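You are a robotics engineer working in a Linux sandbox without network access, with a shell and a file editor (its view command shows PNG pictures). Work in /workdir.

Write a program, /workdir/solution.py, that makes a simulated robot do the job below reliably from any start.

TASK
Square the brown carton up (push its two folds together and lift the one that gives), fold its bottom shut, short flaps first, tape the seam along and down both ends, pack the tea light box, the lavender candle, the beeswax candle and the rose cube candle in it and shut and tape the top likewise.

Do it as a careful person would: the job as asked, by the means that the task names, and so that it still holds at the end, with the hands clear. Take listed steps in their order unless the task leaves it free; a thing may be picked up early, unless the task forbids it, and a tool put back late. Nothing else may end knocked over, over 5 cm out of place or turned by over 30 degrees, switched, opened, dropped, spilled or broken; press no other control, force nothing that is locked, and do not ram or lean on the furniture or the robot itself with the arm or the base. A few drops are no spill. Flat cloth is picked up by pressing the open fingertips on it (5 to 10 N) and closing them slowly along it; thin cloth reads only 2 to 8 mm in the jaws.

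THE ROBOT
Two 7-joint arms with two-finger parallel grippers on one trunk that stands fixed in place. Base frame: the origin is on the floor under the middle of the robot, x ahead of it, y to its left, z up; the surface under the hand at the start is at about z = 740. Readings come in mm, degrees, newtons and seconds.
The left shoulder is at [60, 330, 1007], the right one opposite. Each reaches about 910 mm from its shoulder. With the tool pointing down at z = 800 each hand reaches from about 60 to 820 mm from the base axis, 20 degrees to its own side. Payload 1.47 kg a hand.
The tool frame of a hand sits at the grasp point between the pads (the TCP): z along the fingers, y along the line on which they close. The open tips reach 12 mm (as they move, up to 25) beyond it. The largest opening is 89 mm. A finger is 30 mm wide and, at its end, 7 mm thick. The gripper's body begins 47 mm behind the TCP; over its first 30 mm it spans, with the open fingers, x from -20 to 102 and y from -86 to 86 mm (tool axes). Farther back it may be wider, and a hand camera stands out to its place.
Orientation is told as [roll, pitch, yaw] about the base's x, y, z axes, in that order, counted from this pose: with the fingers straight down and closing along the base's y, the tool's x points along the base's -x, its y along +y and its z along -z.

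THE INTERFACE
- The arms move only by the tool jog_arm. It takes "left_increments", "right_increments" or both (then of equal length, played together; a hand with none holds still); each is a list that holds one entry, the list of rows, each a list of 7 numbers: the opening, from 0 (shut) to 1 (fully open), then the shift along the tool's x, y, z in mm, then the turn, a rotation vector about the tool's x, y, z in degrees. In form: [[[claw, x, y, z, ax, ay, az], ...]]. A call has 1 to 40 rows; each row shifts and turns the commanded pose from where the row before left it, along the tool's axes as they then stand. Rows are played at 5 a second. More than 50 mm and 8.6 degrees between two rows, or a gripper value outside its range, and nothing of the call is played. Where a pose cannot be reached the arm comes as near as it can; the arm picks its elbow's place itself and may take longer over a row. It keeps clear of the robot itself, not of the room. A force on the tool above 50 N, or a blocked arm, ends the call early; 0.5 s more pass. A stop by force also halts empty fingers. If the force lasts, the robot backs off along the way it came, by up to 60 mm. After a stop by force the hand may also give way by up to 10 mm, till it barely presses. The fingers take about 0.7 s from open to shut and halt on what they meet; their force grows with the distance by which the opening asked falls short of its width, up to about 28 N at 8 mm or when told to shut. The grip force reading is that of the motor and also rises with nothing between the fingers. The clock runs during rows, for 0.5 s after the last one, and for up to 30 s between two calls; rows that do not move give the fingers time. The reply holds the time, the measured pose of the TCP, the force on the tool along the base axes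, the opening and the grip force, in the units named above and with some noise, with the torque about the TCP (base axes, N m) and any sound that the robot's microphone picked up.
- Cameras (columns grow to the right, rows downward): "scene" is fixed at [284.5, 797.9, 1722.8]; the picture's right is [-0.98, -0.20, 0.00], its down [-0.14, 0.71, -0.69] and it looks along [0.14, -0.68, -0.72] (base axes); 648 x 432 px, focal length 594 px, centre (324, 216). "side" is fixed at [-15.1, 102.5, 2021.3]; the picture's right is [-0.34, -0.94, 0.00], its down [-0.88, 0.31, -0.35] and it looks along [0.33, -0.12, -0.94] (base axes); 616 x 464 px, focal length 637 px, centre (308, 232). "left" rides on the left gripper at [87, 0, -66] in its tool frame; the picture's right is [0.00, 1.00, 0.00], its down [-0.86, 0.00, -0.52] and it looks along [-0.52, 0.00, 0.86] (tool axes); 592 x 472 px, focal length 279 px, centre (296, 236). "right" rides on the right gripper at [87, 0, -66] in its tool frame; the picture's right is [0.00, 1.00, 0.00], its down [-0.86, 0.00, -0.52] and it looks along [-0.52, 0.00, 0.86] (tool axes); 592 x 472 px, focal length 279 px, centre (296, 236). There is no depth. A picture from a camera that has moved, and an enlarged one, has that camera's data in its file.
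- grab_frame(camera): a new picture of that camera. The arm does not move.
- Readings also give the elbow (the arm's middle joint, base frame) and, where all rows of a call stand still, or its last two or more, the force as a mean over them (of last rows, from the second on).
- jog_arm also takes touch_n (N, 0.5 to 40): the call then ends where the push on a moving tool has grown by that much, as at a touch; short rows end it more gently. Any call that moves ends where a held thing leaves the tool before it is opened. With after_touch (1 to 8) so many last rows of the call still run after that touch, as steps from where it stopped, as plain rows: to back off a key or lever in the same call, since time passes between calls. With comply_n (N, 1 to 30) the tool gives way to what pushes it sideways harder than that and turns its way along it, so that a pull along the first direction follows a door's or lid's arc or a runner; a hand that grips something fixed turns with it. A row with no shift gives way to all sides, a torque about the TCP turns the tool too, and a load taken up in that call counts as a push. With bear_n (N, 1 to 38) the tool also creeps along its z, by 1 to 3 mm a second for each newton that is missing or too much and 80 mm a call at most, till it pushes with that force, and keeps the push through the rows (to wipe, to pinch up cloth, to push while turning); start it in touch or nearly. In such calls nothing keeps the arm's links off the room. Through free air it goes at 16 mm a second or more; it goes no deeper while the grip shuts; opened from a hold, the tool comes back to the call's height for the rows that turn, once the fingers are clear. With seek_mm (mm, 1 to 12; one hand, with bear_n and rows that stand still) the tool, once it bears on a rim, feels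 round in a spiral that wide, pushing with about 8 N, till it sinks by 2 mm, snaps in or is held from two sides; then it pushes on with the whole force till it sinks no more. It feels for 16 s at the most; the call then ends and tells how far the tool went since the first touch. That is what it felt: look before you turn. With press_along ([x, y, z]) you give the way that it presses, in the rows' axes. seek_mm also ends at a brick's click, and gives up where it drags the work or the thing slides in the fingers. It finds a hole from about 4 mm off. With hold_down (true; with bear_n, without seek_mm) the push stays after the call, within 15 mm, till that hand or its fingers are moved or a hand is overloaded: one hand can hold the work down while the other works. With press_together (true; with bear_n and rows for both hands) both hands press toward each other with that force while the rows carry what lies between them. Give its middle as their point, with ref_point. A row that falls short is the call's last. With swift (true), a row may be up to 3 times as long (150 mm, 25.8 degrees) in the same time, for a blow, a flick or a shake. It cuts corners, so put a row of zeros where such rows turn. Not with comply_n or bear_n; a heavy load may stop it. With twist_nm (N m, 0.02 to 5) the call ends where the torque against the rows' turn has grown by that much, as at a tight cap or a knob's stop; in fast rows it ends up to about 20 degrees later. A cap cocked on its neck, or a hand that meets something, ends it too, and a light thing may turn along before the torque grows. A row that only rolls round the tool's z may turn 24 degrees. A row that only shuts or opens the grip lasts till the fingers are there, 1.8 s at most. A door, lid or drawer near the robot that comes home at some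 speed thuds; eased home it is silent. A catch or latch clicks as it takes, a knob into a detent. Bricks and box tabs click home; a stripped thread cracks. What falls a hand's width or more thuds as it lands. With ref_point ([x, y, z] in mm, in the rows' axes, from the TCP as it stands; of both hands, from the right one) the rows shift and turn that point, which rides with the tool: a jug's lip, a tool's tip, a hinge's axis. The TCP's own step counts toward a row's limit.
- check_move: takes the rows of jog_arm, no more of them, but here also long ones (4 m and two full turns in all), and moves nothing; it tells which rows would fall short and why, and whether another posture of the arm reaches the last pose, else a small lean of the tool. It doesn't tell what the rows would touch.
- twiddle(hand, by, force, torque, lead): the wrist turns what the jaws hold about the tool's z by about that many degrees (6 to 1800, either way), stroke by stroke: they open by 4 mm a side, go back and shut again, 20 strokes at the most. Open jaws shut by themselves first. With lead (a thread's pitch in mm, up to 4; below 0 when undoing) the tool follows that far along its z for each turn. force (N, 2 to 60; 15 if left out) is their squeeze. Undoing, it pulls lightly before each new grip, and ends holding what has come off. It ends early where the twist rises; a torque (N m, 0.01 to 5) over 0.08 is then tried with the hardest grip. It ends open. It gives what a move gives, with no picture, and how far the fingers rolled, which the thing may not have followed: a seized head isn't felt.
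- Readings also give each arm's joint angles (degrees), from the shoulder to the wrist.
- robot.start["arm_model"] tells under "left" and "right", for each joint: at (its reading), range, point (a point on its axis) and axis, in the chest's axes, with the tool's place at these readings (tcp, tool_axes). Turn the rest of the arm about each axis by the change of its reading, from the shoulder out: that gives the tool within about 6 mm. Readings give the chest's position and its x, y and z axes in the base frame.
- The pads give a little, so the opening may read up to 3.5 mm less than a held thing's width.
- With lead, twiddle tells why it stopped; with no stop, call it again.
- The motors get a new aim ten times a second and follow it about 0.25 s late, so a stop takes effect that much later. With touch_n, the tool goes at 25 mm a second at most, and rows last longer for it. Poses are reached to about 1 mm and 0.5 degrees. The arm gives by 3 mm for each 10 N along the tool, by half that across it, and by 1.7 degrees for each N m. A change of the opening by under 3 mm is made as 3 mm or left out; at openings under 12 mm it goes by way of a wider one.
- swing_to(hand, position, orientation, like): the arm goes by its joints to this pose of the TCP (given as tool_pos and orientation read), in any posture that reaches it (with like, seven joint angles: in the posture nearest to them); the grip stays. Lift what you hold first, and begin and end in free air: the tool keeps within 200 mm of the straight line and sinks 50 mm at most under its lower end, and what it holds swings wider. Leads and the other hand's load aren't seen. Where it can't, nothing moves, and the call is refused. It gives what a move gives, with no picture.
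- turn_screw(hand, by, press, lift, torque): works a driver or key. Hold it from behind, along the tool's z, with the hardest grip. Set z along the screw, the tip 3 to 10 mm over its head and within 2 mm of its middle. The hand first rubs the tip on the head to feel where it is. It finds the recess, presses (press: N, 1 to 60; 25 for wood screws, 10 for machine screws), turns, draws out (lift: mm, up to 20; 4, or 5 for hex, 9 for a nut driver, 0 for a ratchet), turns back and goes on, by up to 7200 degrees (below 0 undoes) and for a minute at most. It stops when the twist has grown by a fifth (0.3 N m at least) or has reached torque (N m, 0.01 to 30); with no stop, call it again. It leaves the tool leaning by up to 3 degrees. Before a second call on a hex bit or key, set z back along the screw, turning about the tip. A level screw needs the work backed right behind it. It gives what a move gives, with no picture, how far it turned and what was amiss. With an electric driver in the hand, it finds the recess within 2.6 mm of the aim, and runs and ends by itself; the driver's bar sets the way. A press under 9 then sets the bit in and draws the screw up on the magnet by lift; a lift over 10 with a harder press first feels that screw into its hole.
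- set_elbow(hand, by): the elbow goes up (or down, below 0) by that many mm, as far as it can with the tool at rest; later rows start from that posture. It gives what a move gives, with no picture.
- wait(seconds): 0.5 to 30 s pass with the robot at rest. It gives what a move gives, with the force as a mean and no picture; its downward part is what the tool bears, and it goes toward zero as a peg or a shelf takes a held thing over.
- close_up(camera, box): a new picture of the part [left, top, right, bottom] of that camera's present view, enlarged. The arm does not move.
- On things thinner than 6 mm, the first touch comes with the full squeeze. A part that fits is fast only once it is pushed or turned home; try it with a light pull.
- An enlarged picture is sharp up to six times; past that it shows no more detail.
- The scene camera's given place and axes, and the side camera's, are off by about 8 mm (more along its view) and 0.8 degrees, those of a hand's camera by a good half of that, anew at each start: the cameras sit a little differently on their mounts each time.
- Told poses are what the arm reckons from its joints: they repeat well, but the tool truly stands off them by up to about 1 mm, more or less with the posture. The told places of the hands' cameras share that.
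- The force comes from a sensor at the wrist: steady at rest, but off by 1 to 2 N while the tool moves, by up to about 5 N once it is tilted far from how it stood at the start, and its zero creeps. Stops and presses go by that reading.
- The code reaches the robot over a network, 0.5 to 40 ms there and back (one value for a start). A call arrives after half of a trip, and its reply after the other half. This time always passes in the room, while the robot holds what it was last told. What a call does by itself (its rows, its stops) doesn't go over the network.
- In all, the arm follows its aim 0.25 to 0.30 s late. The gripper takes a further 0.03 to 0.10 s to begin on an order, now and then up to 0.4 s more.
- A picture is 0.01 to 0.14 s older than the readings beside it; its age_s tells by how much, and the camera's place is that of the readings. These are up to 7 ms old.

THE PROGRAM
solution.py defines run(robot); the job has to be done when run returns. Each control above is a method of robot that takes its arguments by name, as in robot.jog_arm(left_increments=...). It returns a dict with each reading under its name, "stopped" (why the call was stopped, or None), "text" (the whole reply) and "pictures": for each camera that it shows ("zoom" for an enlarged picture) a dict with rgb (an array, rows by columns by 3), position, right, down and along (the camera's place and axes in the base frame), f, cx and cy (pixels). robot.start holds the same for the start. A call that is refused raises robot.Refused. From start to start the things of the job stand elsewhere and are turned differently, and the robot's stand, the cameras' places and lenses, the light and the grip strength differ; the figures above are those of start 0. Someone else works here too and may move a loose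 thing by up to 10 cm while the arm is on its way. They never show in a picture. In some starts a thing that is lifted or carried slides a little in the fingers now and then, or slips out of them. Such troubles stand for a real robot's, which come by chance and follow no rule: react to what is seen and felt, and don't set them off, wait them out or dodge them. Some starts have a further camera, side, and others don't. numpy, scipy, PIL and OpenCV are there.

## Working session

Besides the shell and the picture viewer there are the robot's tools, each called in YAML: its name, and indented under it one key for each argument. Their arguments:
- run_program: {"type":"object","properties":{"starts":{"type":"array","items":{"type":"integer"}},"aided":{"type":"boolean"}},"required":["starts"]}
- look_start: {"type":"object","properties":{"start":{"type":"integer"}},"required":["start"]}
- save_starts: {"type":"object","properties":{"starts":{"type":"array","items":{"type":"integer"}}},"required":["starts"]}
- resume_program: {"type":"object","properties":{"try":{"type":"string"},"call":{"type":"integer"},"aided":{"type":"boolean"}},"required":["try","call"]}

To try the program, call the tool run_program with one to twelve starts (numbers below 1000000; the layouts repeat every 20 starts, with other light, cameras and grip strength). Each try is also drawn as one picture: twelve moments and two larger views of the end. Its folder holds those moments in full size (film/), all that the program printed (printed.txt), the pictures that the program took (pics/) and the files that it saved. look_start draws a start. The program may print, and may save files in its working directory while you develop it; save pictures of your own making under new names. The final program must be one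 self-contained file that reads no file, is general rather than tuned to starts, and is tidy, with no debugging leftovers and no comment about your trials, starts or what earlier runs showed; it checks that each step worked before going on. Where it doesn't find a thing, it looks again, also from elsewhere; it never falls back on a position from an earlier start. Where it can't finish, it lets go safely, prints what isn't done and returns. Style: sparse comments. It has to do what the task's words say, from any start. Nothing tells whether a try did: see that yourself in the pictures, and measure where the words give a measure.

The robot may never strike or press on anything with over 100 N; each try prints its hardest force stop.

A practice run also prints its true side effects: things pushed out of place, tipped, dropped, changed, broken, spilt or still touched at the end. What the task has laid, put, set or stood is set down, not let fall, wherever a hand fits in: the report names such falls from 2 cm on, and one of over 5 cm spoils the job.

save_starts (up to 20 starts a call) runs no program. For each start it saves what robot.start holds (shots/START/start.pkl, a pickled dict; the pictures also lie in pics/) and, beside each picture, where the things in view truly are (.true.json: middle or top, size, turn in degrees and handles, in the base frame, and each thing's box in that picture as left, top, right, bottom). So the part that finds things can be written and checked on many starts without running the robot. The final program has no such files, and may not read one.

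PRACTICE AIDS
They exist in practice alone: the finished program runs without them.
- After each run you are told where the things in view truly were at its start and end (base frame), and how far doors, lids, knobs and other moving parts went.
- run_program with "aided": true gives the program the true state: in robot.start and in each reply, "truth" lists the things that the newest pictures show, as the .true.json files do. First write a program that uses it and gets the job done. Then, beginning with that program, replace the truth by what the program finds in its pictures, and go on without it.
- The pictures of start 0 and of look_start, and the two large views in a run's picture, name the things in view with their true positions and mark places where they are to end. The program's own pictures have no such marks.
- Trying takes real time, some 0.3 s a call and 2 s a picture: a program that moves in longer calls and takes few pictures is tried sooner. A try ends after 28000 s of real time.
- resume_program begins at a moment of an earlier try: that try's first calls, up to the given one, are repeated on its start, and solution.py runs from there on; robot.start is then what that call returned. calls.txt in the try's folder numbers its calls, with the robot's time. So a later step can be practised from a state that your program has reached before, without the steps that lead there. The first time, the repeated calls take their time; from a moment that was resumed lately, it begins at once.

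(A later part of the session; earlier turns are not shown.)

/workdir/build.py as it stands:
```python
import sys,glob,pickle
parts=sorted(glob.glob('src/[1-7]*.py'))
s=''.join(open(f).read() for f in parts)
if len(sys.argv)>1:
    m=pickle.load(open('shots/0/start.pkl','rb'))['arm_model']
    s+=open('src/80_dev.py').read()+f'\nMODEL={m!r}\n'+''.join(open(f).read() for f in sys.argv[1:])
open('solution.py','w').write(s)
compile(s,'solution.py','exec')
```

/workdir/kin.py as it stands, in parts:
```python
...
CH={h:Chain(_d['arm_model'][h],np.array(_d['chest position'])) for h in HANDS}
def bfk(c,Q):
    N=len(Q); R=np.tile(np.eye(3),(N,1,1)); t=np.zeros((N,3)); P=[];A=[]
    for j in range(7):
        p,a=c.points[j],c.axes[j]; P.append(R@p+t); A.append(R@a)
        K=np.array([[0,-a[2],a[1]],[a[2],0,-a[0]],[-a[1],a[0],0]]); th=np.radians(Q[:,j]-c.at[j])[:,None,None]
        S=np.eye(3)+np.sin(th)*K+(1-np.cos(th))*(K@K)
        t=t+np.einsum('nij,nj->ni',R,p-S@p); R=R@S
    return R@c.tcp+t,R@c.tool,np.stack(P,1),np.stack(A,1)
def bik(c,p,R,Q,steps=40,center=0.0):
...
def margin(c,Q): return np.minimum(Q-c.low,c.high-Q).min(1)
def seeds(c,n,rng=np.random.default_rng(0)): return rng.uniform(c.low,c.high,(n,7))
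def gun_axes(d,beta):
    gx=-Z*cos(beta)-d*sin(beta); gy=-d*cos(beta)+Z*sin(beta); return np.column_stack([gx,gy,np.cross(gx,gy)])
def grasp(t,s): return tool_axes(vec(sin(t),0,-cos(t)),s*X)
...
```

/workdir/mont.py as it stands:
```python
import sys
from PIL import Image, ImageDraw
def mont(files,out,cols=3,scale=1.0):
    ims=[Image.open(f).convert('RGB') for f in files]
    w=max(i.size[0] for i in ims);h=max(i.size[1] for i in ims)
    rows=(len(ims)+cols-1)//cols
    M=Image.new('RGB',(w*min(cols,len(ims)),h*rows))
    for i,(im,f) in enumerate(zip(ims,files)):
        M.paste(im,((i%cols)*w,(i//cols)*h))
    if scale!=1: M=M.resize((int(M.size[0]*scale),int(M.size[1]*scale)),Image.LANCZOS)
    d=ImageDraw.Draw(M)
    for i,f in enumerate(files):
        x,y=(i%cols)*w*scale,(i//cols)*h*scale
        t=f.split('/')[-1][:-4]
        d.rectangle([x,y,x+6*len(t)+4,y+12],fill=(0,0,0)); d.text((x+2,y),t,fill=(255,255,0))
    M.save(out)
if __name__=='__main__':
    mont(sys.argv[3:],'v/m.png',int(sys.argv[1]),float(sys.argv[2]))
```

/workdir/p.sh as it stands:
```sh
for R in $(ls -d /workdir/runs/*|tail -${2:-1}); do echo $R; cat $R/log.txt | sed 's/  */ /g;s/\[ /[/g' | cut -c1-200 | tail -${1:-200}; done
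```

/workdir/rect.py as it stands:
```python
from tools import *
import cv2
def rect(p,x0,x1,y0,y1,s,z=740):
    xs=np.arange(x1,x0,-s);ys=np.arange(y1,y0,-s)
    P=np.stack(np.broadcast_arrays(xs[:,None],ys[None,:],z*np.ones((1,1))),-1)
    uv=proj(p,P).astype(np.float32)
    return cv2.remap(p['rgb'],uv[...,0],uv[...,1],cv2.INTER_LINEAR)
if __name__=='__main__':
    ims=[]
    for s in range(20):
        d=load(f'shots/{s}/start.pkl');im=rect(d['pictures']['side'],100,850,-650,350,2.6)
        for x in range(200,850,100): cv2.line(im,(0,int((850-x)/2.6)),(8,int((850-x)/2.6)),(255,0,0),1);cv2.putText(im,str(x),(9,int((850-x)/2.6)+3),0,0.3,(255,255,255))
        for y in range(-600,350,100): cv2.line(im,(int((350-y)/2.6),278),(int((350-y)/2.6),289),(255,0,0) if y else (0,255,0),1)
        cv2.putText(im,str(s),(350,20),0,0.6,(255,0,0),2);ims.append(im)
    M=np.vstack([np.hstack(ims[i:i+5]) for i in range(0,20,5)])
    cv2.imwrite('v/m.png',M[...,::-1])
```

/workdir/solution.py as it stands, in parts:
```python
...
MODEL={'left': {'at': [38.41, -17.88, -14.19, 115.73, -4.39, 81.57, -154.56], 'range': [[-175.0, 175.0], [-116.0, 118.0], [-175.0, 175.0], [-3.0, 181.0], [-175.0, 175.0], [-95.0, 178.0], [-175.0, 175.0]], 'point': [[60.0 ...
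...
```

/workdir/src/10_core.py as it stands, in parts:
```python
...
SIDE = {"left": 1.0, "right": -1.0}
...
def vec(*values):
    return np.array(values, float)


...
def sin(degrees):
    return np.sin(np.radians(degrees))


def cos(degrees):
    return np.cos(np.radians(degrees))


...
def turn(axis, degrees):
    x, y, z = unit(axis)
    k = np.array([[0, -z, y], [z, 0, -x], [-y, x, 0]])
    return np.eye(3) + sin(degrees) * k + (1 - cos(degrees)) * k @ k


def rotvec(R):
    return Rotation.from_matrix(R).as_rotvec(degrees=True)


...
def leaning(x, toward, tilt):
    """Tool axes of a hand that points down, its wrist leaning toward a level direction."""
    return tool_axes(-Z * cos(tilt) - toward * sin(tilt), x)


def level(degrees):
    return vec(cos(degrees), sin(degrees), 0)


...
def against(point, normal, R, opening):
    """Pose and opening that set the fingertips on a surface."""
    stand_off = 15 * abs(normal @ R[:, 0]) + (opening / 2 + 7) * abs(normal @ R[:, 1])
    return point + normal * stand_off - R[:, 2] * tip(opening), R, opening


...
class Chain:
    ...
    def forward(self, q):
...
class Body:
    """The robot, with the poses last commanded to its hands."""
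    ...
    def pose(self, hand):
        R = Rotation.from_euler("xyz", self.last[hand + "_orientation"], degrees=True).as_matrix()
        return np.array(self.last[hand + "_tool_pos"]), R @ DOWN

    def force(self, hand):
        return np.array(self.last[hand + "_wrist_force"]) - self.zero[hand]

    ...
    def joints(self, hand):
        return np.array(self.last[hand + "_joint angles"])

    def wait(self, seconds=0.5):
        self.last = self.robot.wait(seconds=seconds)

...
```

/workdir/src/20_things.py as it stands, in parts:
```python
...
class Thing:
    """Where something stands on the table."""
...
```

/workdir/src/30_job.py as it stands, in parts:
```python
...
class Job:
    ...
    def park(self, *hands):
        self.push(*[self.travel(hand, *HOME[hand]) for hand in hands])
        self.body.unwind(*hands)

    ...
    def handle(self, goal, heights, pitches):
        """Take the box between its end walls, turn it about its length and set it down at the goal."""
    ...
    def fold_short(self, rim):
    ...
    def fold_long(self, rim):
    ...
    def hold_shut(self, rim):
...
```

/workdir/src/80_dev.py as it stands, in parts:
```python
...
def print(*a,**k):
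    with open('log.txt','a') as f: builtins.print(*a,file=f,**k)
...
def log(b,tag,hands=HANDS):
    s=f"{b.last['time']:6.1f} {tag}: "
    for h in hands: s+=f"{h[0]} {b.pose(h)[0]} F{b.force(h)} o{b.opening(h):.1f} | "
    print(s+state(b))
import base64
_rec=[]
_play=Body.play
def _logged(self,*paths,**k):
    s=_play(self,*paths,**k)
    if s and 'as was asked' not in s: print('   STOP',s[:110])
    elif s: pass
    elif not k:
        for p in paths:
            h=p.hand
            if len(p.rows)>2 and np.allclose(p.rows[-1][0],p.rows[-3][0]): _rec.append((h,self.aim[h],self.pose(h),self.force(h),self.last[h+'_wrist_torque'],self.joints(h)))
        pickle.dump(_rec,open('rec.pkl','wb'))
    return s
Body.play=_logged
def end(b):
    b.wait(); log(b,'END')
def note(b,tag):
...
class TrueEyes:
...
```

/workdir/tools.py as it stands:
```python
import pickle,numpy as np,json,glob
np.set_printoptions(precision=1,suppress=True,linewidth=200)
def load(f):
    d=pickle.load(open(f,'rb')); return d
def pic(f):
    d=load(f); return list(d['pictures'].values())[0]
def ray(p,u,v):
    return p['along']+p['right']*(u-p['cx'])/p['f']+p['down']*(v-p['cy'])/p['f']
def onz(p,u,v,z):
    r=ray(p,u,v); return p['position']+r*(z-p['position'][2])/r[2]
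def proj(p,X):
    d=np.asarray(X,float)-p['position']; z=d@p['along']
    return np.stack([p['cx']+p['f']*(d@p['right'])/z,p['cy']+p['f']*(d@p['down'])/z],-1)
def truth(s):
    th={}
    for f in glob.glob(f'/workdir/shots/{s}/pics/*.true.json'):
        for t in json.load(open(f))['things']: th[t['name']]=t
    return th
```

run_program:
  starts: [4]
  aided: true

```text
start 4: the program ran to its end; ended at 94 s after 48 calls; force stops 0; side effects: none; picture: runs/024_start4/film.png
truly, at the start (base frame, mm): brown carton middle [482.0, -59.0, 742.0], turned -95.0 degrees; tea light box middle [532.0, 170.0, 758.0], turned 4.0 degrees; brown carton inside top [437.0, -55.0, 808.0], turned -95.0 degrees; lavender candle middle [429.0, 107.0, 760.0], turned -58.0 degrees; beeswax candle middle [690.0, 51.0, 757.0], turned 45.0 degrees; rose cube candle middle [627.0, 178.0, 758.0], turned -107.0 degrees; brown carton back wall middle [471.0, -188.0, 750.0], turned to 178.0 degrees (shut 90.0, open 0.0); brown carton back bottom flap middle [387.0, -181.0, 750.0], turned to 0.0 degrees (shut 90.0, open 0.0); brown carton front bottom flap middle [398.0, -52.0, 742.0], turned to 0.0 degrees (shut 90.0, open 0.0); brown carton left wall middle [484.0, -29.0, 748.0], turned to 2.0 degrees (shut 90.0, open 0.0); brown carton left bottom flap middle [404.0, -22.0, 748.0], turned to 0.0 degrees (shut 90.0, open 0.0); brown carton back top flap middle [555.0, -195.0, 750.0], turned to 0.0 degrees (shut 90.0, open 0.0); brown carton front top flap middle [565.0, -66.0, 742.0], turned to 0.0 degrees (shut 90.0, open 0.0); brown carton left top flap middle [564.0, -35.0, 748.0], turned to 0.0 degrees (shut 90.0, open 0.0); red tape gun middle [557.0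, -381.0, 769.0], turned -5.0 degrees
truly, at the end (base frame, mm): brown carton middle [480.0, -104.0, 742.0], turned -95.0 degrees; tea light box middle [532.0, 170.0, 758.0], turned 4.0 degrees; brown carton inside top [436.0, -100.0, 808.0], turned -95.0 degrees; lavender candle middle [426.0, 173.0, 760.0], turned -63.0 degrees; beeswax candle middle [690.0, 51.0, 757.0], turned 45.0 degrees; rose cube candle middle [627.0, 178.0, 758.0], turned -107.0 degrees; brown carton left wall middle [489.0, -7.0, 809.0], turned to 90.1 degrees (shut 90.0, open 0.0); brown carton right wall middle [472.0, -200.0, 809.0], turned to 90.1 degrees (shut 90.0, open 0.0); brown carton left bottom flap middle [409.0, 0.0, 809.0], turned to 0.0 degrees (shut 90.0, open 0.0); brown carton back wall middle [480.0, -103.0, 875.0], turned to 89.9 degrees (shut 90.0, open 0.0); brown carton left top flap middle [568.0, -14.0, 809.0], turned to 0.0 degrees (shut 90.0, open 0.0); brown carton right bottom flap middle [392.0, -193.0, 809.0], turned to -0.0 degrees (shut 90.0, open 0.0); brown carton right top flap middle [552.0, -207.0, 809.0], turned to -0.0 degrees (shut 90.0, open 0.0); brown carton back bottom flap middle [397.0, -96.0, 875.0], turned to 0.0 degrees (shut 90.0, open 0.0); brown carton back top flap middle [564.0, -111.0, 875.0], turned to 0.0 degrees (shut 90.0, open 0.0); red tape gun middle [557.0, -381.0, 769.0], turned -5.0 degrees
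truly, parts that move: brown carton back wall turns from 90 (shut) to 0 (open) degrees: 178 at the start, 46.8 to 178 on the way, 89.9 at the end; brown carton back bottom flap turns from 90 (shut) to 0 (open) degrees: 0 at the start, 0 to 0 on the way, 0 at the end; brown carton front bottom flap turns from 90 (shut) to 0 (open) degrees: 0 at the start, 0 to 0 on the way, 0 at the end; brown carton left wall turns from 90 (shut) to 0 (open) degrees: 2 at the start, 2 to 133.2 on the way, 90.1 at the end; brown carton left bottom flap turns from 90 (shut) to 0 (open) degrees: 0 at the start, 0 to 0 on the way, 0 at the end; brown carton back top flap turns from 90 (shut) to 0 (open) degrees: 0 at the start, 0 to 0 on the way, 0 at the end; brown carton front top flap turns from 90 (shut) to 0 (open) degrees: 0 at the start, 0 to 0 on the way, 0 at the end; brown carton left top flap turns from 90 (shut) to 0 (open) degrees: 0 at the start, 0 to 0 on the way, 0 at the end
```

```bash
cd /workdir && sh p.sh 16
```

```text
/workdir/runs/024_start4
 63 sq 111 Fr=9.5 du=119.3 dz=1.2: lF[-2.8 1.4 -2. ] J4:50 rF[1.3 1.5 9.6] J4:47 C[480, -122, 742] y-94 t0 Bw=70 Lw=110 
 65 sq 118 Fr=8.2 du=119.9 dz=2.1: lF[-2.9 1.4 -2.1] J4:50 rF[1.3 2.3 8. ] J4:48 C[480, -122, 742] y-94 t0 Bw=63 Lw=117 
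 67 sq 125 Fr=5.7 du=120.0 dz=2.1: lF[-2.8 1.6 -2.1] J4:50 rF[1.8 2. 5.4] J4:48 C[480, -122, 742] y-94 t0 Bw=56 Lw=124 
 STOP stopped in row 5 (right hand): the held thing left the tool; the commanded pose is now the measured one
 70 sq 133 Fr=0.4 du=122.9 dz=-1.2: lF[-2.6 1.8 -2.3] J4:50 rF[0.6 -0.6 1.1] J4:48 C[479, -122, 742] y-94 t0 Bw=47 Lw=133 
 74 wait: lF[-2.8 1.7 -2.3] J4:50 rF[0.6 -0.5 1.1] J4:48 C[479, -122, 742] y-94 t0 Bw=47 Lw=133 
 78 wait: lF[-3. 1.5 -2.4] J4:50 rF[0.4 -0.5 0.9] J4:48 C[479, -122, 742] y-94 t0 Bw=47 Lw=133 
 81 wait: lF[-2.9 1.5 -2.1] J4:50 rF[0.4 -0.5 0.8] J4:48 C[479, -122, 742] y-94 t0 Bw=47 Lw=133 
 83 back 8: lF[-2.6 1.8 -2.3] J4:50 rF[0.8 -0.4 0.3] J4:48 C[479, -116, 742] y-95 t0 Bw=58 Lw=122 
 85 back 16: lF[-2.9 1.6 -2.2] J4:50 rF[0.1 -0.3 0.5] J4:47 C[480, -107, 742] y-95 t0 Bw=70 Lw=110 
 87 back 24: lF[-2.8 1.5 -2.3] J4:50 rF[0.4 -0.2 0. ] J4:47 C[480, -104, 742] y-95 t0 Bw=79 Lw=101 
 90 back 32: lF[-2.9 1.6 -2.3] J4:50 rF[0.4 -0.1 -0.3] J4:46 C[480, -104, 742] y-95 t0 Bw=88 Lw=92 
 92 back 40: lF[-2.9 1.5 -2.4] J4:50 rF[0.2 0.1 -0.1] J4:45 C[480, -104, 742] y-95 t0 Bw=90 Lw=90 
 93 squared: lF[-2.7 1.8 -2.3] J4:50 rF[0.3 0.1 -0.3] J4:50 C[480, -104, 742] y-95 t0 Bw=90 Lw=90 
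[476.3 -124.1 740. ]
 94.3 END: l [498.1 115.5 852.8] F[-3. 1.5 -2.3] o0.0 | r [466.5 -238.5 946.3] F[0.4 0.1 -0.2] o60.0 | C[480, -104, 742] y-95 t0 Bw=90 Lw=90 
```

```bash
cd /workdir
cat > lay.py <<'E'
from rect import *
import sys
ims=[]
S=2.4
def px(x,y): return (int((400-y)/S),int((900-x)/S))
for s in range(20):
    d=load(f'shots/{s}/start.pkl');p=d['pictures'].get('side') or d['pictures']['scene'];im=np.ascontiguousarray(rect(p,130,900,-600,400,S))
    T=truth(s)
    def box(c,yaw,a,b,col,off=0):
        u=np.array([np.cos(np.radians(yaw)),np.sin(np.radians(yaw))]);v=np.array([-u[1],u[0]]);c=np.array(c[:2])+off*u
        cv2.polylines(im,[np.array([px(*(c+i*a/2*u+j*b/2*v)) for i,j in((1,1),(1,-1),(-1,-1),(-1,1))])],True,col,1)
    for n,t in T.items():
        if n=='brown carton': box(t['centre'],t['yaw'],320,231,(255,255,0),65)
        elif n=='red tape gun': box(t['centre'],t['yaw'],307,125,(255,0,0))
        elif n=='carton leaflet': box(t['centre'],t['yaw'],420,193,(0,0,255))
        elif 'candle' in n or 'tea' in n: box(t['centre'],t['yaw'],*t['size'][:2],(0,255,0))
    box((465,-75),-40,197,231,(0,255,255))
    cv2.putText(im,str(s),(380,20),0,0.6,(255,0,0),2);ims.append(im)
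M=np.vstack([np.hstack(ims[i:i+5]) for i in range(0,20,5)])
cv2.imwrite('v/m.png',M[...,::-1])
E
python3 lay.py
```

```text
(no output)
```

View /workdir/v/m.png

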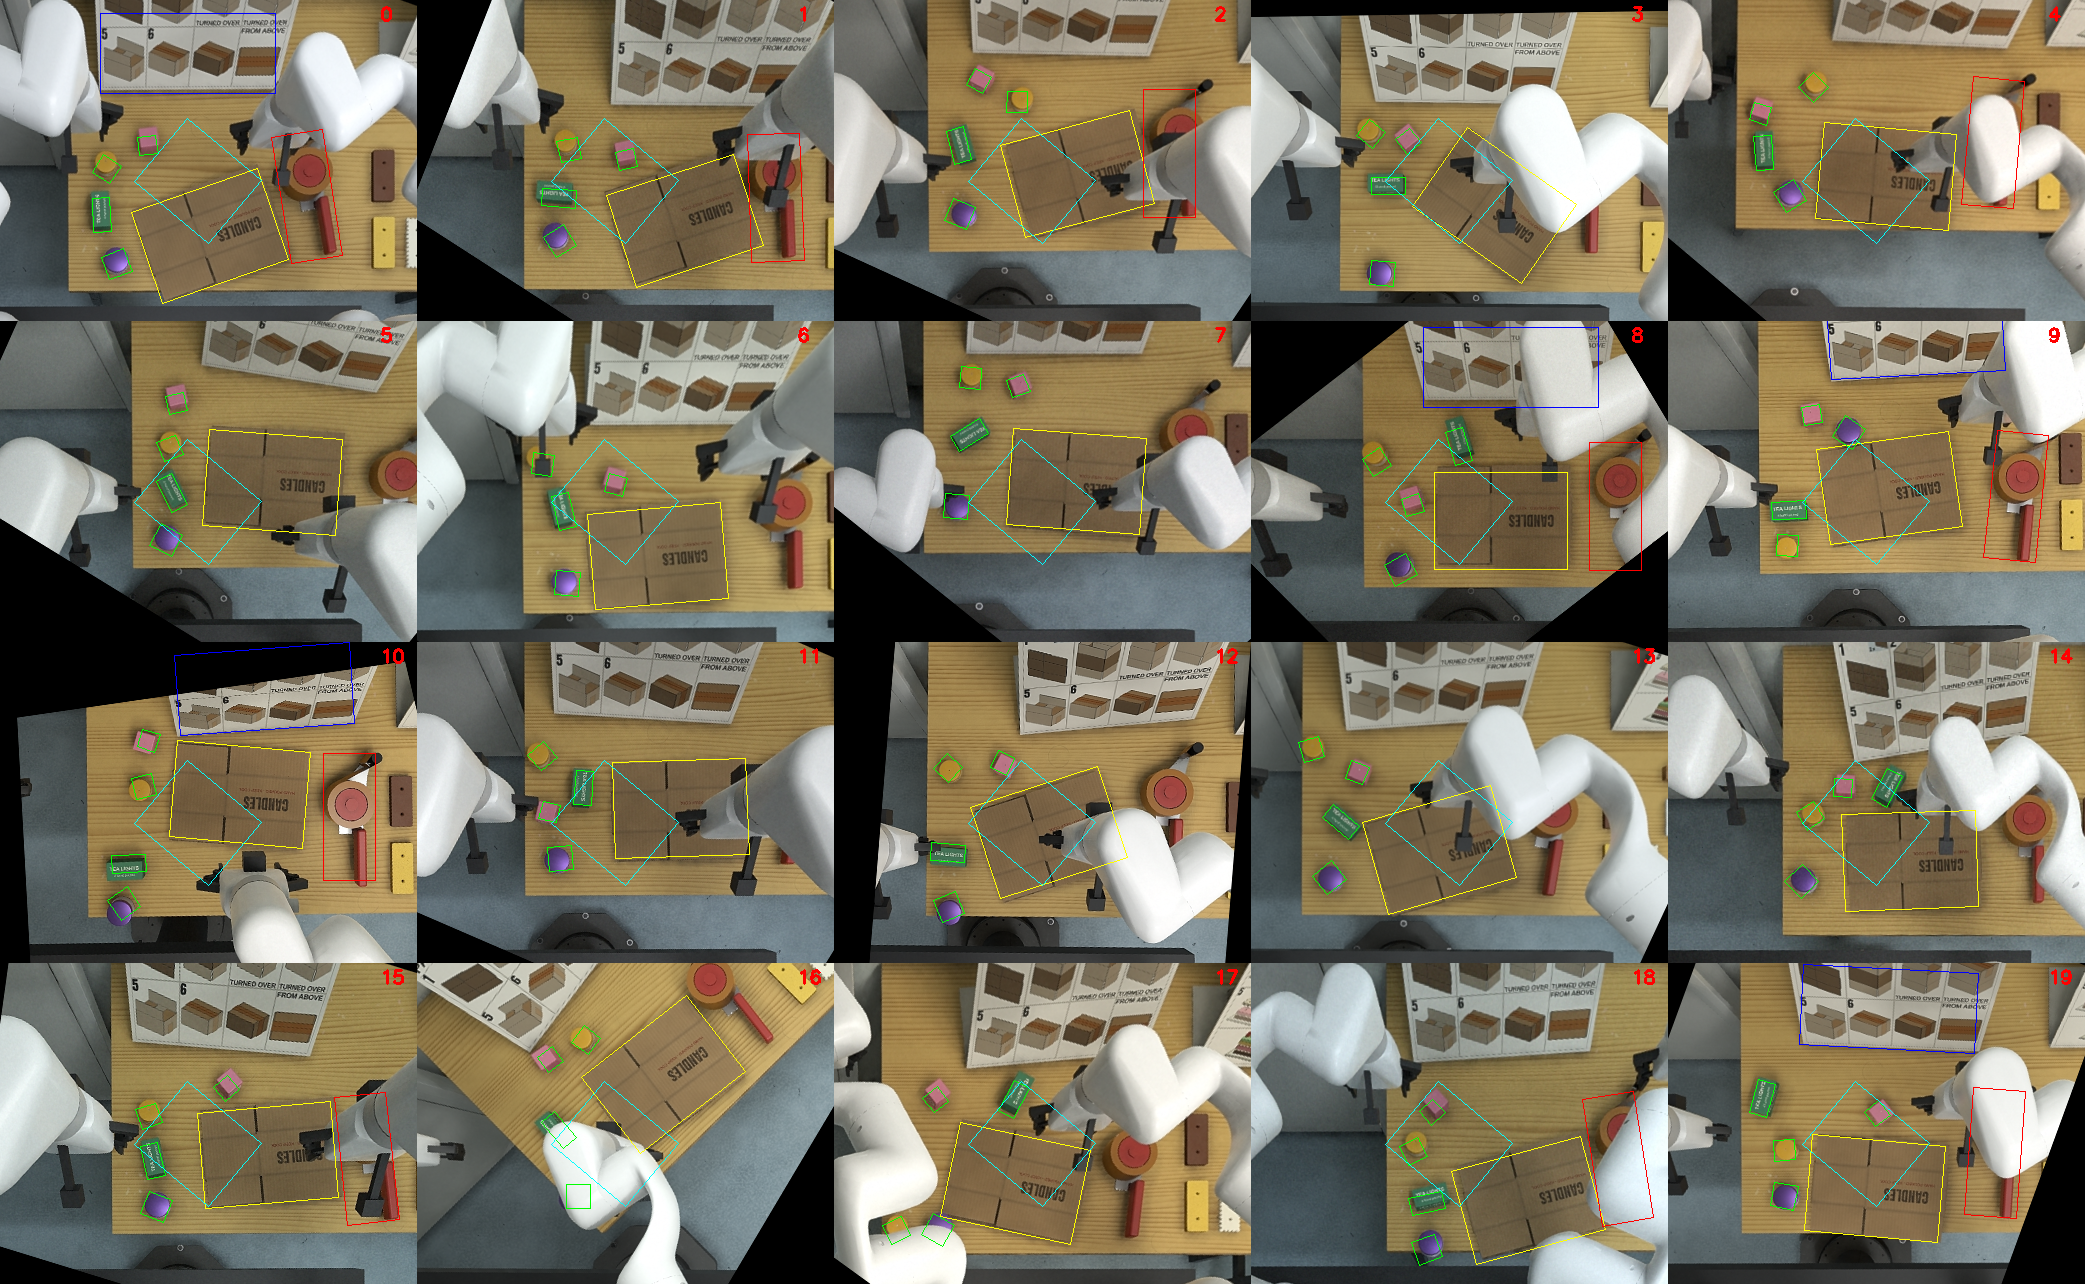

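```bash
cd /workdir && cat >> src/80_dev.py <<'E'
def run(robot):
    b=Body(robot,MODEL); j=Job(b,TrueEyes(b))
    try:
        test(b,j)
    except Exception as e:
        import traceback; print('TROUBLE',repr(e),[(f.name,f.lineno) for f in traceback.extract_tb(e.__traceback__)])
    end(b)
E
cat > src/m1.py <<'E'
def test(b,j):
    j.height=137
    W=Thing((465,-100),-50)
    j.handle(W,(68.5,68.5),(0,0))
    j.handle(W,(68.5,116),(55,-35)); j.height=232
    j.fold_short(166.7); j.fold_long(166.7); j.park('right'); j.hold_shut(166.7)
E
python3 build.py src/m1.py
```

```text
(no output)
```

resume_program:
  try: "024_start4"
  call: 48
  aided: true

```text
start 4: the program ran to its end; ended at 140 s after 20 calls; force stops 0; side effects: none; picture: runs/025_start4/film.png
truly, at the start (base frame, mm): brown carton middle [482.0, -59.0, 742.0], turned -95.0 degrees; tea light box middle [532.0, 170.0, 758.0], turned 4.0 degrees; brown carton inside top [437.0, -55.0, 808.0], turned -95.0 degrees; lavender candle middle [429.0, 107.0, 760.0], turned -58.0 degrees; beeswax candle middle [690.0, 51.0, 757.0], turned 45.0 degrees; rose cube candle middle [627.0, 178.0, 758.0], turned -107.0 degrees; brown carton back wall middle [471.0, -188.0, 750.0], turned to 178.0 degrees (shut 90.0, open 0.0); brown carton back bottom flap middle [387.0, -181.0, 750.0], turned to 0.0 degrees (shut 90.0, open 0.0); brown carton front bottom flap middle [398.0, -52.0, 742.0], turned to 0.0 degrees (shut 90.0, open 0.0); brown carton left wall middle [484.0, -29.0, 748.0], turned to 2.0 degrees (shut 90.0, open 0.0); brown carton left bottom flap middle [404.0, -22.0, 748.0], turned to 0.0 degrees (shut 90.0, open 0.0); brown carton back top flap middle [555.0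, -195.0, 750.0], turned to 0.0 degrees (shut 90.0, open 0.0); brown carton front top flap middle [565.0, -66.0, 742.0], turned to 0.0 degrees (shut 90.0, open 0.0); brown carton left top flap middle [564.0, -35.0, 748.0], turned to 0.0 degrees (shut 90.0, open 0.0); red tape gun middle [557.0, -381.0, 769.0], turned -5.0 degrees
truly, at the end (base frame, mm): brown carton middle [413.0, -144.0, 856.0], turned -49.0 degrees; tea light box middle [532.0, 170.0, 758.0], turned 4.0 degrees; lavender candle middle [426.0, 173.0, 760.0], turned -63.0 degrees; beeswax candle middle [690.0, 51.0, 757.0], turned 45.0 degrees; rose cube candle middle [627.0, 178.0, 758.0], turned -107.0 degrees; brown carton right bottom flap middle [527.0, -175.0, 936.0], turned to -0.0 degrees (shut 90.0, open 0.0); brown carton left bottom flap middle [401.0, -28.0, 936.0], turned to 0.0 degrees (shut 90.0, open 0.0); brown carton right wall middle [527.0, -175.0, 856.0], turned to 89.0 degrees (shut 90.0, open 0.0); brown carton left wall middle [401.0, -28.0, 856.0], turned to 89.0 degrees (shut 90.0, open 0.0); brown carton back bottom flap middle [515.0, -58.0, 940.0], turned to 0.0 degrees (shut 90.0, open 0.0); brown carton front bottom flap middle [413.0, -144.0, 940.0], turned to 0.5 degrees (shut 90.0, open 0.0); brown carton back wall middle [515.0, -58.0, 856.0], turned to 91.0 degrees (shut 90.0, open 0.0); brown carton right top flap middle [527.0, -175.0, 777.0], turned to -0.0 degrees (shut 90.0, open 0.0); brown carton left top flap middle [401.0, -28.0, 777.0], turned to 0.0 degrees (shut 90.0, open 0.0); brown carton back top flap middle [514.0, -59.0, 773.0], turned to 1.2 degrees (shut 90.0, open 0.0); brown carton front top flap middle [413.0, -144.0, 773.0], turned to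 -0.1 degrees (shut 90.0, open 0.0)
truly, parts that move: brown carton back wall turns from 90 (shut) to 0 (open) degrees: 178 at the start, 46.8 to 178 on the way, 91 at the end; brown carton back bottom flap turns from 90 (shut) to 0 (open) degrees: 0 at the start, 0 to 0 on the way, 0 at the end; brown carton front bottom flap turns from 90 (shut) to 0 (open) degrees: 0 at the start, 0 to 0.5 on the way, 0.5 at the end; brown carton left wall turns from 90 (shut) to 0 (open) degrees: 2 at the start, 2 to 133.2 on the way, 89 at the end; brown carton left bottom flap turns from 90 (shut) to 0 (open) degrees: 0 at the start, 0 to 0 on the way, 0 at the end; brown carton back top flap turns from 90 (shut) to 0 (open) degrees: 0 at the start, 0 to 1.3 on the way, 1.2 at the end; brown carton front top flap turns from 90 (shut) to 0 (open) degrees: 0 at the start, -0.1 to 0 on the way, -0.1 at the end; brown carton left top flap turns from 90 (shut) to 0 (open) degrees: 0 at the start, 0 to 0 on the way, 0 at the end
```

```bash
cd /workdir && sh p.sh
```

```text
/workdir/runs/025_start4
 102 squeeze -1.5 4.3: lF[0.4 4.1 -0.2] J4:52 rF[-0.3 -4.4 0.6] J4:40 C[482, -103, 742] y-95 t0 Bw=90 Lw=90 
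 103 squeeze -2.7 5.2: lF[0.2 5.1 -0.3] J4:52 rF[-0.5 -5.3 0.4] J4:41 C[482, -103, 742] y-95 t0 Bw=90 Lw=90 
 108 turned: lF[-2.4 5.6 2.5] J4:23 rF[3.1 -5. -0.2] J4:74 C[466, -99, 754] y-50 t1 Bw=90 Lw=90 
 110 down: lF[-2.9 5.9 3.5] J4:24 rF[3.4 -5.5 0. ] J4:74 C[466, -99, 742] y-50 t0 Bw=90 Lw=90 
 114 free: lF[0.7 0.5 2.5] J4:19 rF[-0.1 -0.2 0. ] J4:78 C[465, -98, 742] y-50 t0 Bw=91 Lw=89 
 122 squeeze -1.5 3.4: lF[-2.1 2.7 -0.6] J6:24 rF[2.3 -2.4 -0.3] J4:48 C[466, -99, 742] y-50 t0 Bw=91 Lw=89 
 124 squeeze -3.1 6.2: lF[-4.3 4.4 0.6] J6:24 rF[4.3 -4.6 0.1] J4:47 C[466, -100, 742] y-50 t0 Bw=90 Lw=90 
 131 turned: lF[-5.5 4.5 -4.2] J4:26 rF[4.5 -5.4 -0.4] J4:60 C[414, -143, 867] y-51 t91 Bw=90 Lw=90 
 132 down: lF[-5.6 5.3 -1.4] J4:26 rF[4.4 -5.8 2.9] J4:62 C[414, -143, 856] y-50 t90 Bt=1 Bw=90 Lw=90 
 136 free: lF[-0.9 -0.7 -3.8] J4:22 rF[-0.1 -0.2 -0.3] J4:54 C[413, -144, 856] y-49 t90 Bt=1 Bw=91 Lw=89 
 STOP fell short
TROUBLE Trouble('fell short') [('run', 635), ('test', 646), ('fold_short', 500), ('gather', 344), ('push', 328)]
 139.7 END: l [369.6 15. 984.7] F[-1. -0.6 -4.3] o60.4 | r [562.6 -207. 959.6] F[0.1 -0.4 -0.3] o60.0 | C[413, -144, 856] y-49 t90 Bt=1 Bw=91 Lw=89 
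```

```bash
cd /workdir && ls runs/025_start4/film; python3 mont.py 2 1 $(ls runs/025_start4/film/*|sed -n '7p;12p'); python3 - <<'E'
from kin import *
c=CH['left']; print(c.points,c.tcp,c.at)
r=pickle.load(open('runs/025_start4/rec.pkl','rb'))
for h,a,p,F,T,q in r:
    if h=='left':
        P=c.forward(q)[2]; print(a[0],q,P[5],np.linalg.norm(P[5]-P[1]))
E
```

```text
00_0s.png
01_14s.png
02_25s.png
03_36s.png
04_48s.png
05_59s.png
06_65s.png
07_77s.png
08_90s.png
09_108s.png
10_131s.png
11_140s.png
[[  60.  330. 1007.]
 [  60.  330. 1007.]
 [ -10.  386. 1286.]
 [  36.  366. 1301.]
 [ 354.  220. 1328.]
 [ 354.  220. 1328.]
 [ 423.  188. 1231.]] [ 423.  187. 1082.] [  38.  -18.  -14.  116.   -4.   82. -155.]
[493.  45. 810.] [-49.  57.  68. 130.  -5.  20. -86.] [434. 243. 965.] 386.1127157010565
[491.  18. 810.] [-44.  58.  68. 129.  -4.  18. -84.] [435. 220. 962.] 393.288024142613
[491.  17. 810.] [-44.  58.  68. 129.  -4.  18. -84.] [435. 220. 962.] 393.28802414261304
[387.  -7. 822.] [-15.  40.  65. 158.  23. -52. -46.] [201. 129. 942.] 253.698993560865
[387.  -7. 810.] [-13.  44.  63. 157.  22. -55. -48.] [201. 128. 931.] 257.76975405165547
[383.  -3. 810.] [-14.  44.  63. 158.  22. -56. -48.] [198. 131. 931.] 253.18893750979655
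[369.  14. 810.] [-16.  44.  64. 162.  20. -58. -47.] [183. 149. 930.] 232.18932940728186
[368.  13. 810.] [ 77.  43.  -2. 149.  56. -73. -50.] [124.  97. 833.] 297.91134052390635
[385.  -7. 810.] [ 77.  44.  -4. 144.  55. -71. -53.] [140.  74. 831.] 320.46351036882766
[386.  -8. 810.] [ 77.  44.  -4. 144.  55. -71. -53.] [140.  74. 830.] 320.94887685716617
[388.  -7. 870.] [ 141.  -36. -121.  154.  -49.  -30.   23.] [301. 229. 938.] 270.4364944312954
[388.  -7. 857.] [ 144.  -38. -124.  154.  -47.  -32.   20.] [298. 228. 928.] 270.437366355121
[384.  -2. 858.] [ 143.  -37. -124.  155.  -47.  -32.   20.] [296. 229. 928.] 267.91247587676224
[370.  15. 858.] [ 140.  -35. -124.  159.  -50.  -34.   21.] [282. 247. 928.] 249.6234847673557
```

View /workdir/v/m.png

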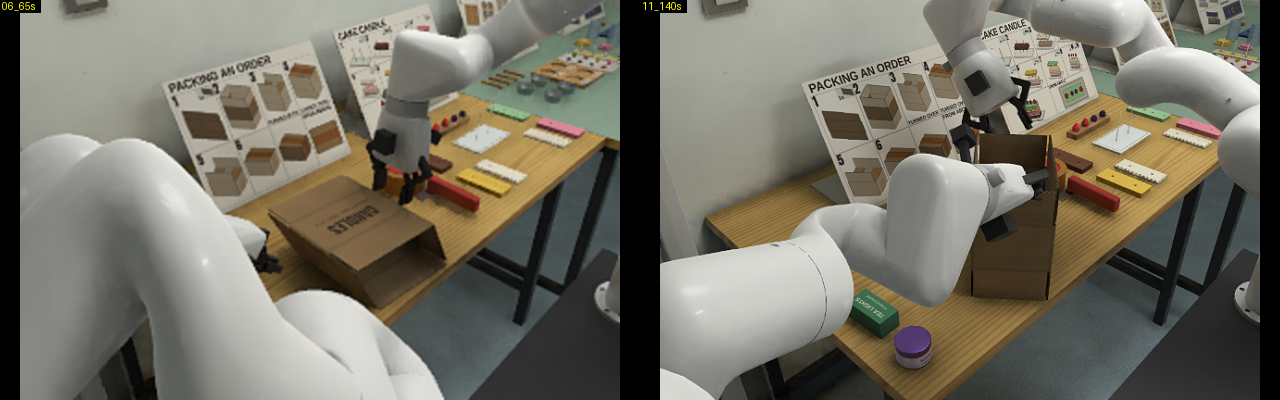

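```bash
cd /workdir
python3 - <<'E'
s=open('src/80_dev.py').read()
a=s.index("import base64"); b=s.index("def end(b)")
s=s[:a]+'''_rec=[]
_play=Body.play
def _logged(self,*paths,**k):
    q0={p.hand:self.joints(p.hand) for p in paths}
    s=_play(self,*paths,**k)
    if s and 'as was asked' not in s and 'left the tool' not in s: print('   STOP',s[:110])
    if not s or s=='fell short':
        for p in paths: _rec.append((p.hand,q0[p.hand],list(p.rows),self.joints(p.hand),self.pose(p.hand),self.force(p.hand)))
    return s
Body.play=_logged
'''+s[b:].replace("    b.wait(); log(b,'END')","    pickle.dump(_rec,open('rec.pkl','wb')); b.wait(); log(b,'END')")
open('src/80_dev.py','w').write(s)
E
python3 build.py src/m1.py
```

```text
(no output)
```

resume_program:
  try: "024_start4"
  call: 48
  aided: true

```text
start 4: the program ran to its end; ended at 140 s after 20 calls; force stops 0; side effects: none; picture: runs/026_start4/film.png
truly, at the start (base frame, mm): brown carton middle [482.0, -59.0, 742.0], turned -95.0 degrees; tea light box middle [532.0, 170.0, 758.0], turned 4.0 degrees; brown carton inside top [437.0, -55.0, 808.0], turned -95.0 degrees; lavender candle middle [429.0, 107.0, 760.0], turned -58.0 degrees; beeswax candle middle [690.0, 51.0, 757.0], turned 45.0 degrees; rose cube candle middle [627.0, 178.0, 758.0], turned -107.0 degrees; brown carton back wall middle [471.0, -188.0, 750.0], turned to 178.0 degrees (shut 90.0, open 0.0); brown carton back bottom flap middle [387.0, -181.0, 750.0], turned to 0.0 degrees (shut 90.0, open 0.0); brown carton front bottom flap middle [398.0, -52.0, 742.0], turned to 0.0 degrees (shut 90.0, open 0.0); brown carton left wall middle [484.0, -29.0, 748.0], turned to 2.0 degrees (shut 90.0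, open 0.0); brown carton left bottom flap middle [404.0, -22.0, 748.0], turned to 0.0 degrees (shut 90.0, open 0.0); brown carton back top flap middle [555.0, -195.0, 750.0], turned to 0.0 degrees (shut 90.0, open 0.0); brown carton front top flap middle [565.0, -66.0, 742.0], turned to 0.0 degrees (shut 90.0, open 0.0); brown carton left top flap middle [564.0, -35.0, 748.0], turned to 0.0 degrees (shut 90.0, open 0.0); red tape gun middle [557.0, -381.0, 769.0], turned -5.0 degrees
truly, at the end (base frame, mm): brown carton middle [414.0, -143.0, 856.0], turned -51.0 degrees; tea light box middle [532.0, 170.0, 758.0], turned 4.0 degrees; brown carton inside top [465.0, -101.0, 901.0], turned -51.0 degrees; lavender candle middle [426.0, 173.0, 760.0], turned -63.0 degrees; beeswax candle middle [690.0, 51.0, 757.0], turned 45.0 degrees; rose cube candle middle [627.0, 178.0, 758.0], turned -107.0 degrees; brown carton right bottom flap middle [526.0, -175.0, 936.0], turned to -0.0 degrees (shut 90.0, open 0.0); brown carton left bottom flap middle [404.0, -25.0, 936.0], turned to 0.0 degrees (shut 90.0, open 0.0); brown carton right wall middle [526.0, -175.0, 856.0], turned to 90.7 degrees (shut 90.0, open 0.0); brown carton left wall middle [404.0, -25.0, 856.0], turned to 90.7 degrees (shut 90.0, open 0.0); brown carton back bottom flap middle [516.0, -57.0, 940.0], turned to 0.0 degrees (shut 90.0, open 0.0); brown carton front bottom flap middle [414.0, -143.0, 940.0], turned to 0.1 degrees (shut 90.0, open 0.0); brown carton back wall middle [516.0, -57.0, 856.0], turned to 89.3 degrees (shut 90.0, open 0.0); brown carton right top flap middle [526.0, -175.0, 777.0], turned to -0.0 degrees (shut 90.0, open 0.0); brown carton left top flap middle [404.0, -25.0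, 777.0], turned to 0.0 degrees (shut 90.0, open 0.0); brown carton back top flap middle [515.0, -58.0, 773.0], turned to 1.6 degrees (shut 90.0, open 0.0)
truly, parts that move: brown carton back wall turns from 90 (shut) to 0 (open) degrees: 178 at the start, 89.2 to 178 on the way, 89.3 at the end; brown carton back bottom flap turns from 90 (shut) to 0 (open) degrees: 0 at the start, 0 to 0 on the way, 0 at the end; brown carton front bottom flap turns from 90 (shut) to 0 (open) degrees: 0 at the start, 0 to 0.1 on the way, 0.1 at the end; brown carton left wall turns from 90 (shut) to 0 (open) degrees: 2 at the start, 2 to 90.8 on the way, 90.7 at the end; brown carton left bottom flap turns from 90 (shut) to 0 (open) degrees: 0 at the start, 0 to 0 on the way, 0 at the end; brown carton back top flap turns from 90 (shut) to 0 (open) degrees: 0 at the start, 0 to 1.6 on the way, 1.6 at the end; brown carton front top flap turns from 90 (shut) to 0 (open) degrees: 0 at the start, 0 to 0 on the way, 0 at the end; brown carton left top flap turns from 90 (shut) to 0 (open) degrees: 0 at the start, 0 to 0 on the way, 0 at the end
```

```bash
cd /workdir && cat > ikfit.py <<'E'
from kin import *
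import sys,glob
def follow(c,q,rows,W=np.ones(7),k=0.0,rest=None):
    q=q.copy()
    for p,R,_ in rows:
        for it in range(4):
            h,Rn,P,A=c.forward(q)
            e=np.r_[(p-h)/1000,np.radians(rotvec(R@Rn.T))]
            J=np.vstack([np.cross(A,h-P).T/1000,A.T])
            I=(J*W).T@np.linalg.inv((J*W)@J.T+1e-6*np.eye(6))
            s=I@e/(1 if it>1 else 3-it)
            if k: g=k*np.radians(rest-q); s=s+g-I@(J@g)
            q=q+np.degrees(s)
    return q
if __name__=='__main__':
    r=pickle.load(open(sorted(glob.glob('runs/*'))[-1]+'/rec.pkl','rb'))
    for h,q0,rows,q1,_,F in r:
        if np.abs(q1-q0).max()>8: print(h[0],len(rows),q0,q1,follow(CH[h],q0,rows)-q1)
E
python3 ikfit.py
```

```text
l 19 [-57.  37.  70. 131.  27.  35. -19.] [-49.  58.  68. 130.  -4.  20. -86.] [ 0. -0. -0. -0.  0.  0. -0.]
r 19 [ -4. -10.  13. 131.  10.  57.  99.] [ -3.   4.   6. 141.  39.  39.  66.] [-0. -0.  0.  0.  0. -0.  0.]
l 22 [-44.  58.  68. 129.  -4.  18. -84.] [-15.  40.  65. 158.  23. -53. -46.] [-0.  1.  1. -0.  1. -0. -1.]
r 22 [ -1.   4.   7. 141.  41.  37.  68.] [  0.  25.   8. 107.  19.  63.  48.] [-0. -0.  1.  1.  0. -0.  0.]
l 17 [-16.  43.  63. 162.  19. -58. -46.] [ 78.  44.  -3. 149.  56. -73. -50.] [-152.  -92.  155.    3.    0.   16.   15.]
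r 17 [ -1.  29.   7. 103.  18.  63.  46.] [-14.  21.   9. 130.  86.  52. -40.] [-0. -0.  0. -0. -1. -0.  1.]
l 32 [ 78.  44.  -4. 144.  56. -70. -53.] [ 140.  -37. -121.  155.  -48.  -30.   22.] [-1. -1.  1. -0.  2.  1. -2.]
r 32 [-12.  19.  10. 134.  89.  50. -41.] [  8.  51.   8.  58.   3. 112.  73.] [-0. -0.  1.  1. -0. -0.  1.]
l 16 [ 140.  -35. -124.  159.  -50.  -34.   20.] [104. -58. -81. 155. -72.   6.  47.] [ 11.  13.  18. -15.  18.  45. -13.]
r 16 [  7.  56.   7.  51.   2. 114.  71.] [  9.  65.   8.  19.   2. 136.  73.] [  3.  30.  10. -68.   1.   7.  -9.]
```

```bash
cd /workdir
cat > scan3.py <<'E'
from kin import *
from multiprocessing import Pool
def bfollow(c,Q,ps):
    m=margin(c,Q); T=[Q]
    for p,R in ps:
        Q,ok=bik(c,p,R,Q,4); P=bfk(c,Q)[2]
        m=np.minimum(m,np.where(ok,margin(c,Q),-1)); m=np.minimum(m,(np.linalg.norm(P[:,5]-P[:,1],axis=1)-215)/2); m=np.minimum(m,(P[:,3,2]-950)/2)
        m=np.where(np.abs(Q-T[-1]).max(1)>30,np.minimum(m,0),m); T.append(Q)
    return m,np.stack(T,1)
def free(h,ps,n=60):
    c=CH[h]; S=seeds(c,n); S[:,[0,2,4]]*=0.5; S[:,1]*=0.4; S[:,5]=np.abs(S[:,5])
    Q,ok=bik(c,*ps[0],S,50,0.05); Q=Q[ok]
    if not len(Q): return -1,None
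    m,T=bfollow(c,Q,ps); return int(m.max()),T[m.argmax()]
def turnseq(h,x,y,yaw,p0,tilt=22):
    u=level(yaw); out=-u*SIDE[h]; ps=[]
    for z,pi,gap in [(110,p0,25),(68,p0,25),(68,p0,0),(150,p0,0)]+[(150,p0-a,0) for a in range(5,91,5)]+[(116,p0-90,0),(116,p0-90,25),(54,p0-90,25)]:
        ps.append(against(vec(x,y,740+z)+out*(98.5+gap),out,turn(u,pi)@leaning(out,out,tilt),60)[:2])
    return ps
def tapeseq(x,y,yaw,t=30,top=910):
    d=-level(yaw); GR=grasp(t,1); ps=[]
    K=np.array([(-130,-55,-20),(-110,-55,-20),(-110,12,-10),(-35,12,0),(-35,12,55),(110,12,55),(110,-55,55),(110,-55,35),(170,-55,35)])
    for i in range(len(K)-1):
        for f in np.linspace(0,1,7)[:-1]:
            a,z,be=K[i]+f*(K[i+1]-K[i]); G=gun_axes(d,be)
            ps.append((vec(x,y,top+z)+d*a+G@vec(48-235,30,0),G@GR))
    return ps
def job(a):
    x,y,yaw=a
    return '%3d%3d%3d%3d%3d'%(free('left',turnseq('left',x,y,yaw,58))[0],free('right',turnseq('right',x,y,yaw,58))[0],free('right',tapeseq(x,y,yaw))[0],free('right',tapeseq(x,y,yaw,30,848))[0],free('right',tapeseq(x,y,yaw,45,848))[0])
if __name__=='__main__':
    with Pool() as P:
        for yaw in (-50,-60,-70,-80,-90):
            print('yaw',yaw)
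            for x in (420,470,520): print(x,' |'.join(P.map(job,[(x,y,yaw) for y in (20,-50,-120,-190)])))
E
nproc; time OMP_NUM_THREADS=1 python3 scan3.py
```

```text
2
yaw -50
420  34 38 30 36 23 | 20 34 19 31 10 | 30 34 14 21  5 | 36 38 16  1 -1
470  36 -1 29 44 14 | 15 43 39 38 23 | 22 44 32 28 11 | 23 48 25 14 20
520  26 -1 28 45 12 | 22 -1 46 40 11 | 16 -1 40 32 19 | 18 -1 30 24 31
yaw -60
420   5 31 34 37 35 | 28 27 30 31 22 | 19 25 24 21 24 | 21 29 22  1 23
470   8 42 44 42 32 | 26 36 29 38 20 | 25 35 14 32 17 | 17 38 25 26 17
520  26 -1 45 45 25 | 32 -1 25 45 15 | 33 39 41 39 18 | 21 43 36 32 16
yaw -70
420  -1 23 31 27 30 | 14 17 25 26 28 | 28 13 24 26 20 | 31 12 22  0  7
470  15 30 37 26 38 | 28 31 35 30 35 | 32 29 27 32 22 | 35 29 24 28 20
520  10 34 45 32 32 | 24 40 45 37 32 | 38 38 26 40 22 | 43 39 24 36 10
yaw -80
420  -2  4 23 20 19 | 16  0 11 15 11 | 32 -1 21  4 12 | 35 -1 21 12 17
470   7 14 34 29 -1 | 20 23 29 29 29 | 24 24 27 26 29 | 30 18 28 26 21
520   9 27 39 37 -1 | 18 27 40 37 36 | 31 32 38 36 36 | 43 32 33 35 23
yaw -90
420  -6  3 -1  3 -1 | 11 -9 -1 -1 -1 | 12-10 -3 -1 -1 | 30 -1 16  2  6
470   6  8 -1 -1 -1 | 11  1 19 16 15 | 23  4 13 20 14 | 37 10 20 17 21
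520  12 20 -1 -1 -1 | 24 13 34 30 -1 | 33 22 32 30 30 | 41 26 32 32 32
real	0m16.114s
user	0m31.283s
sys	0m0.106s
```

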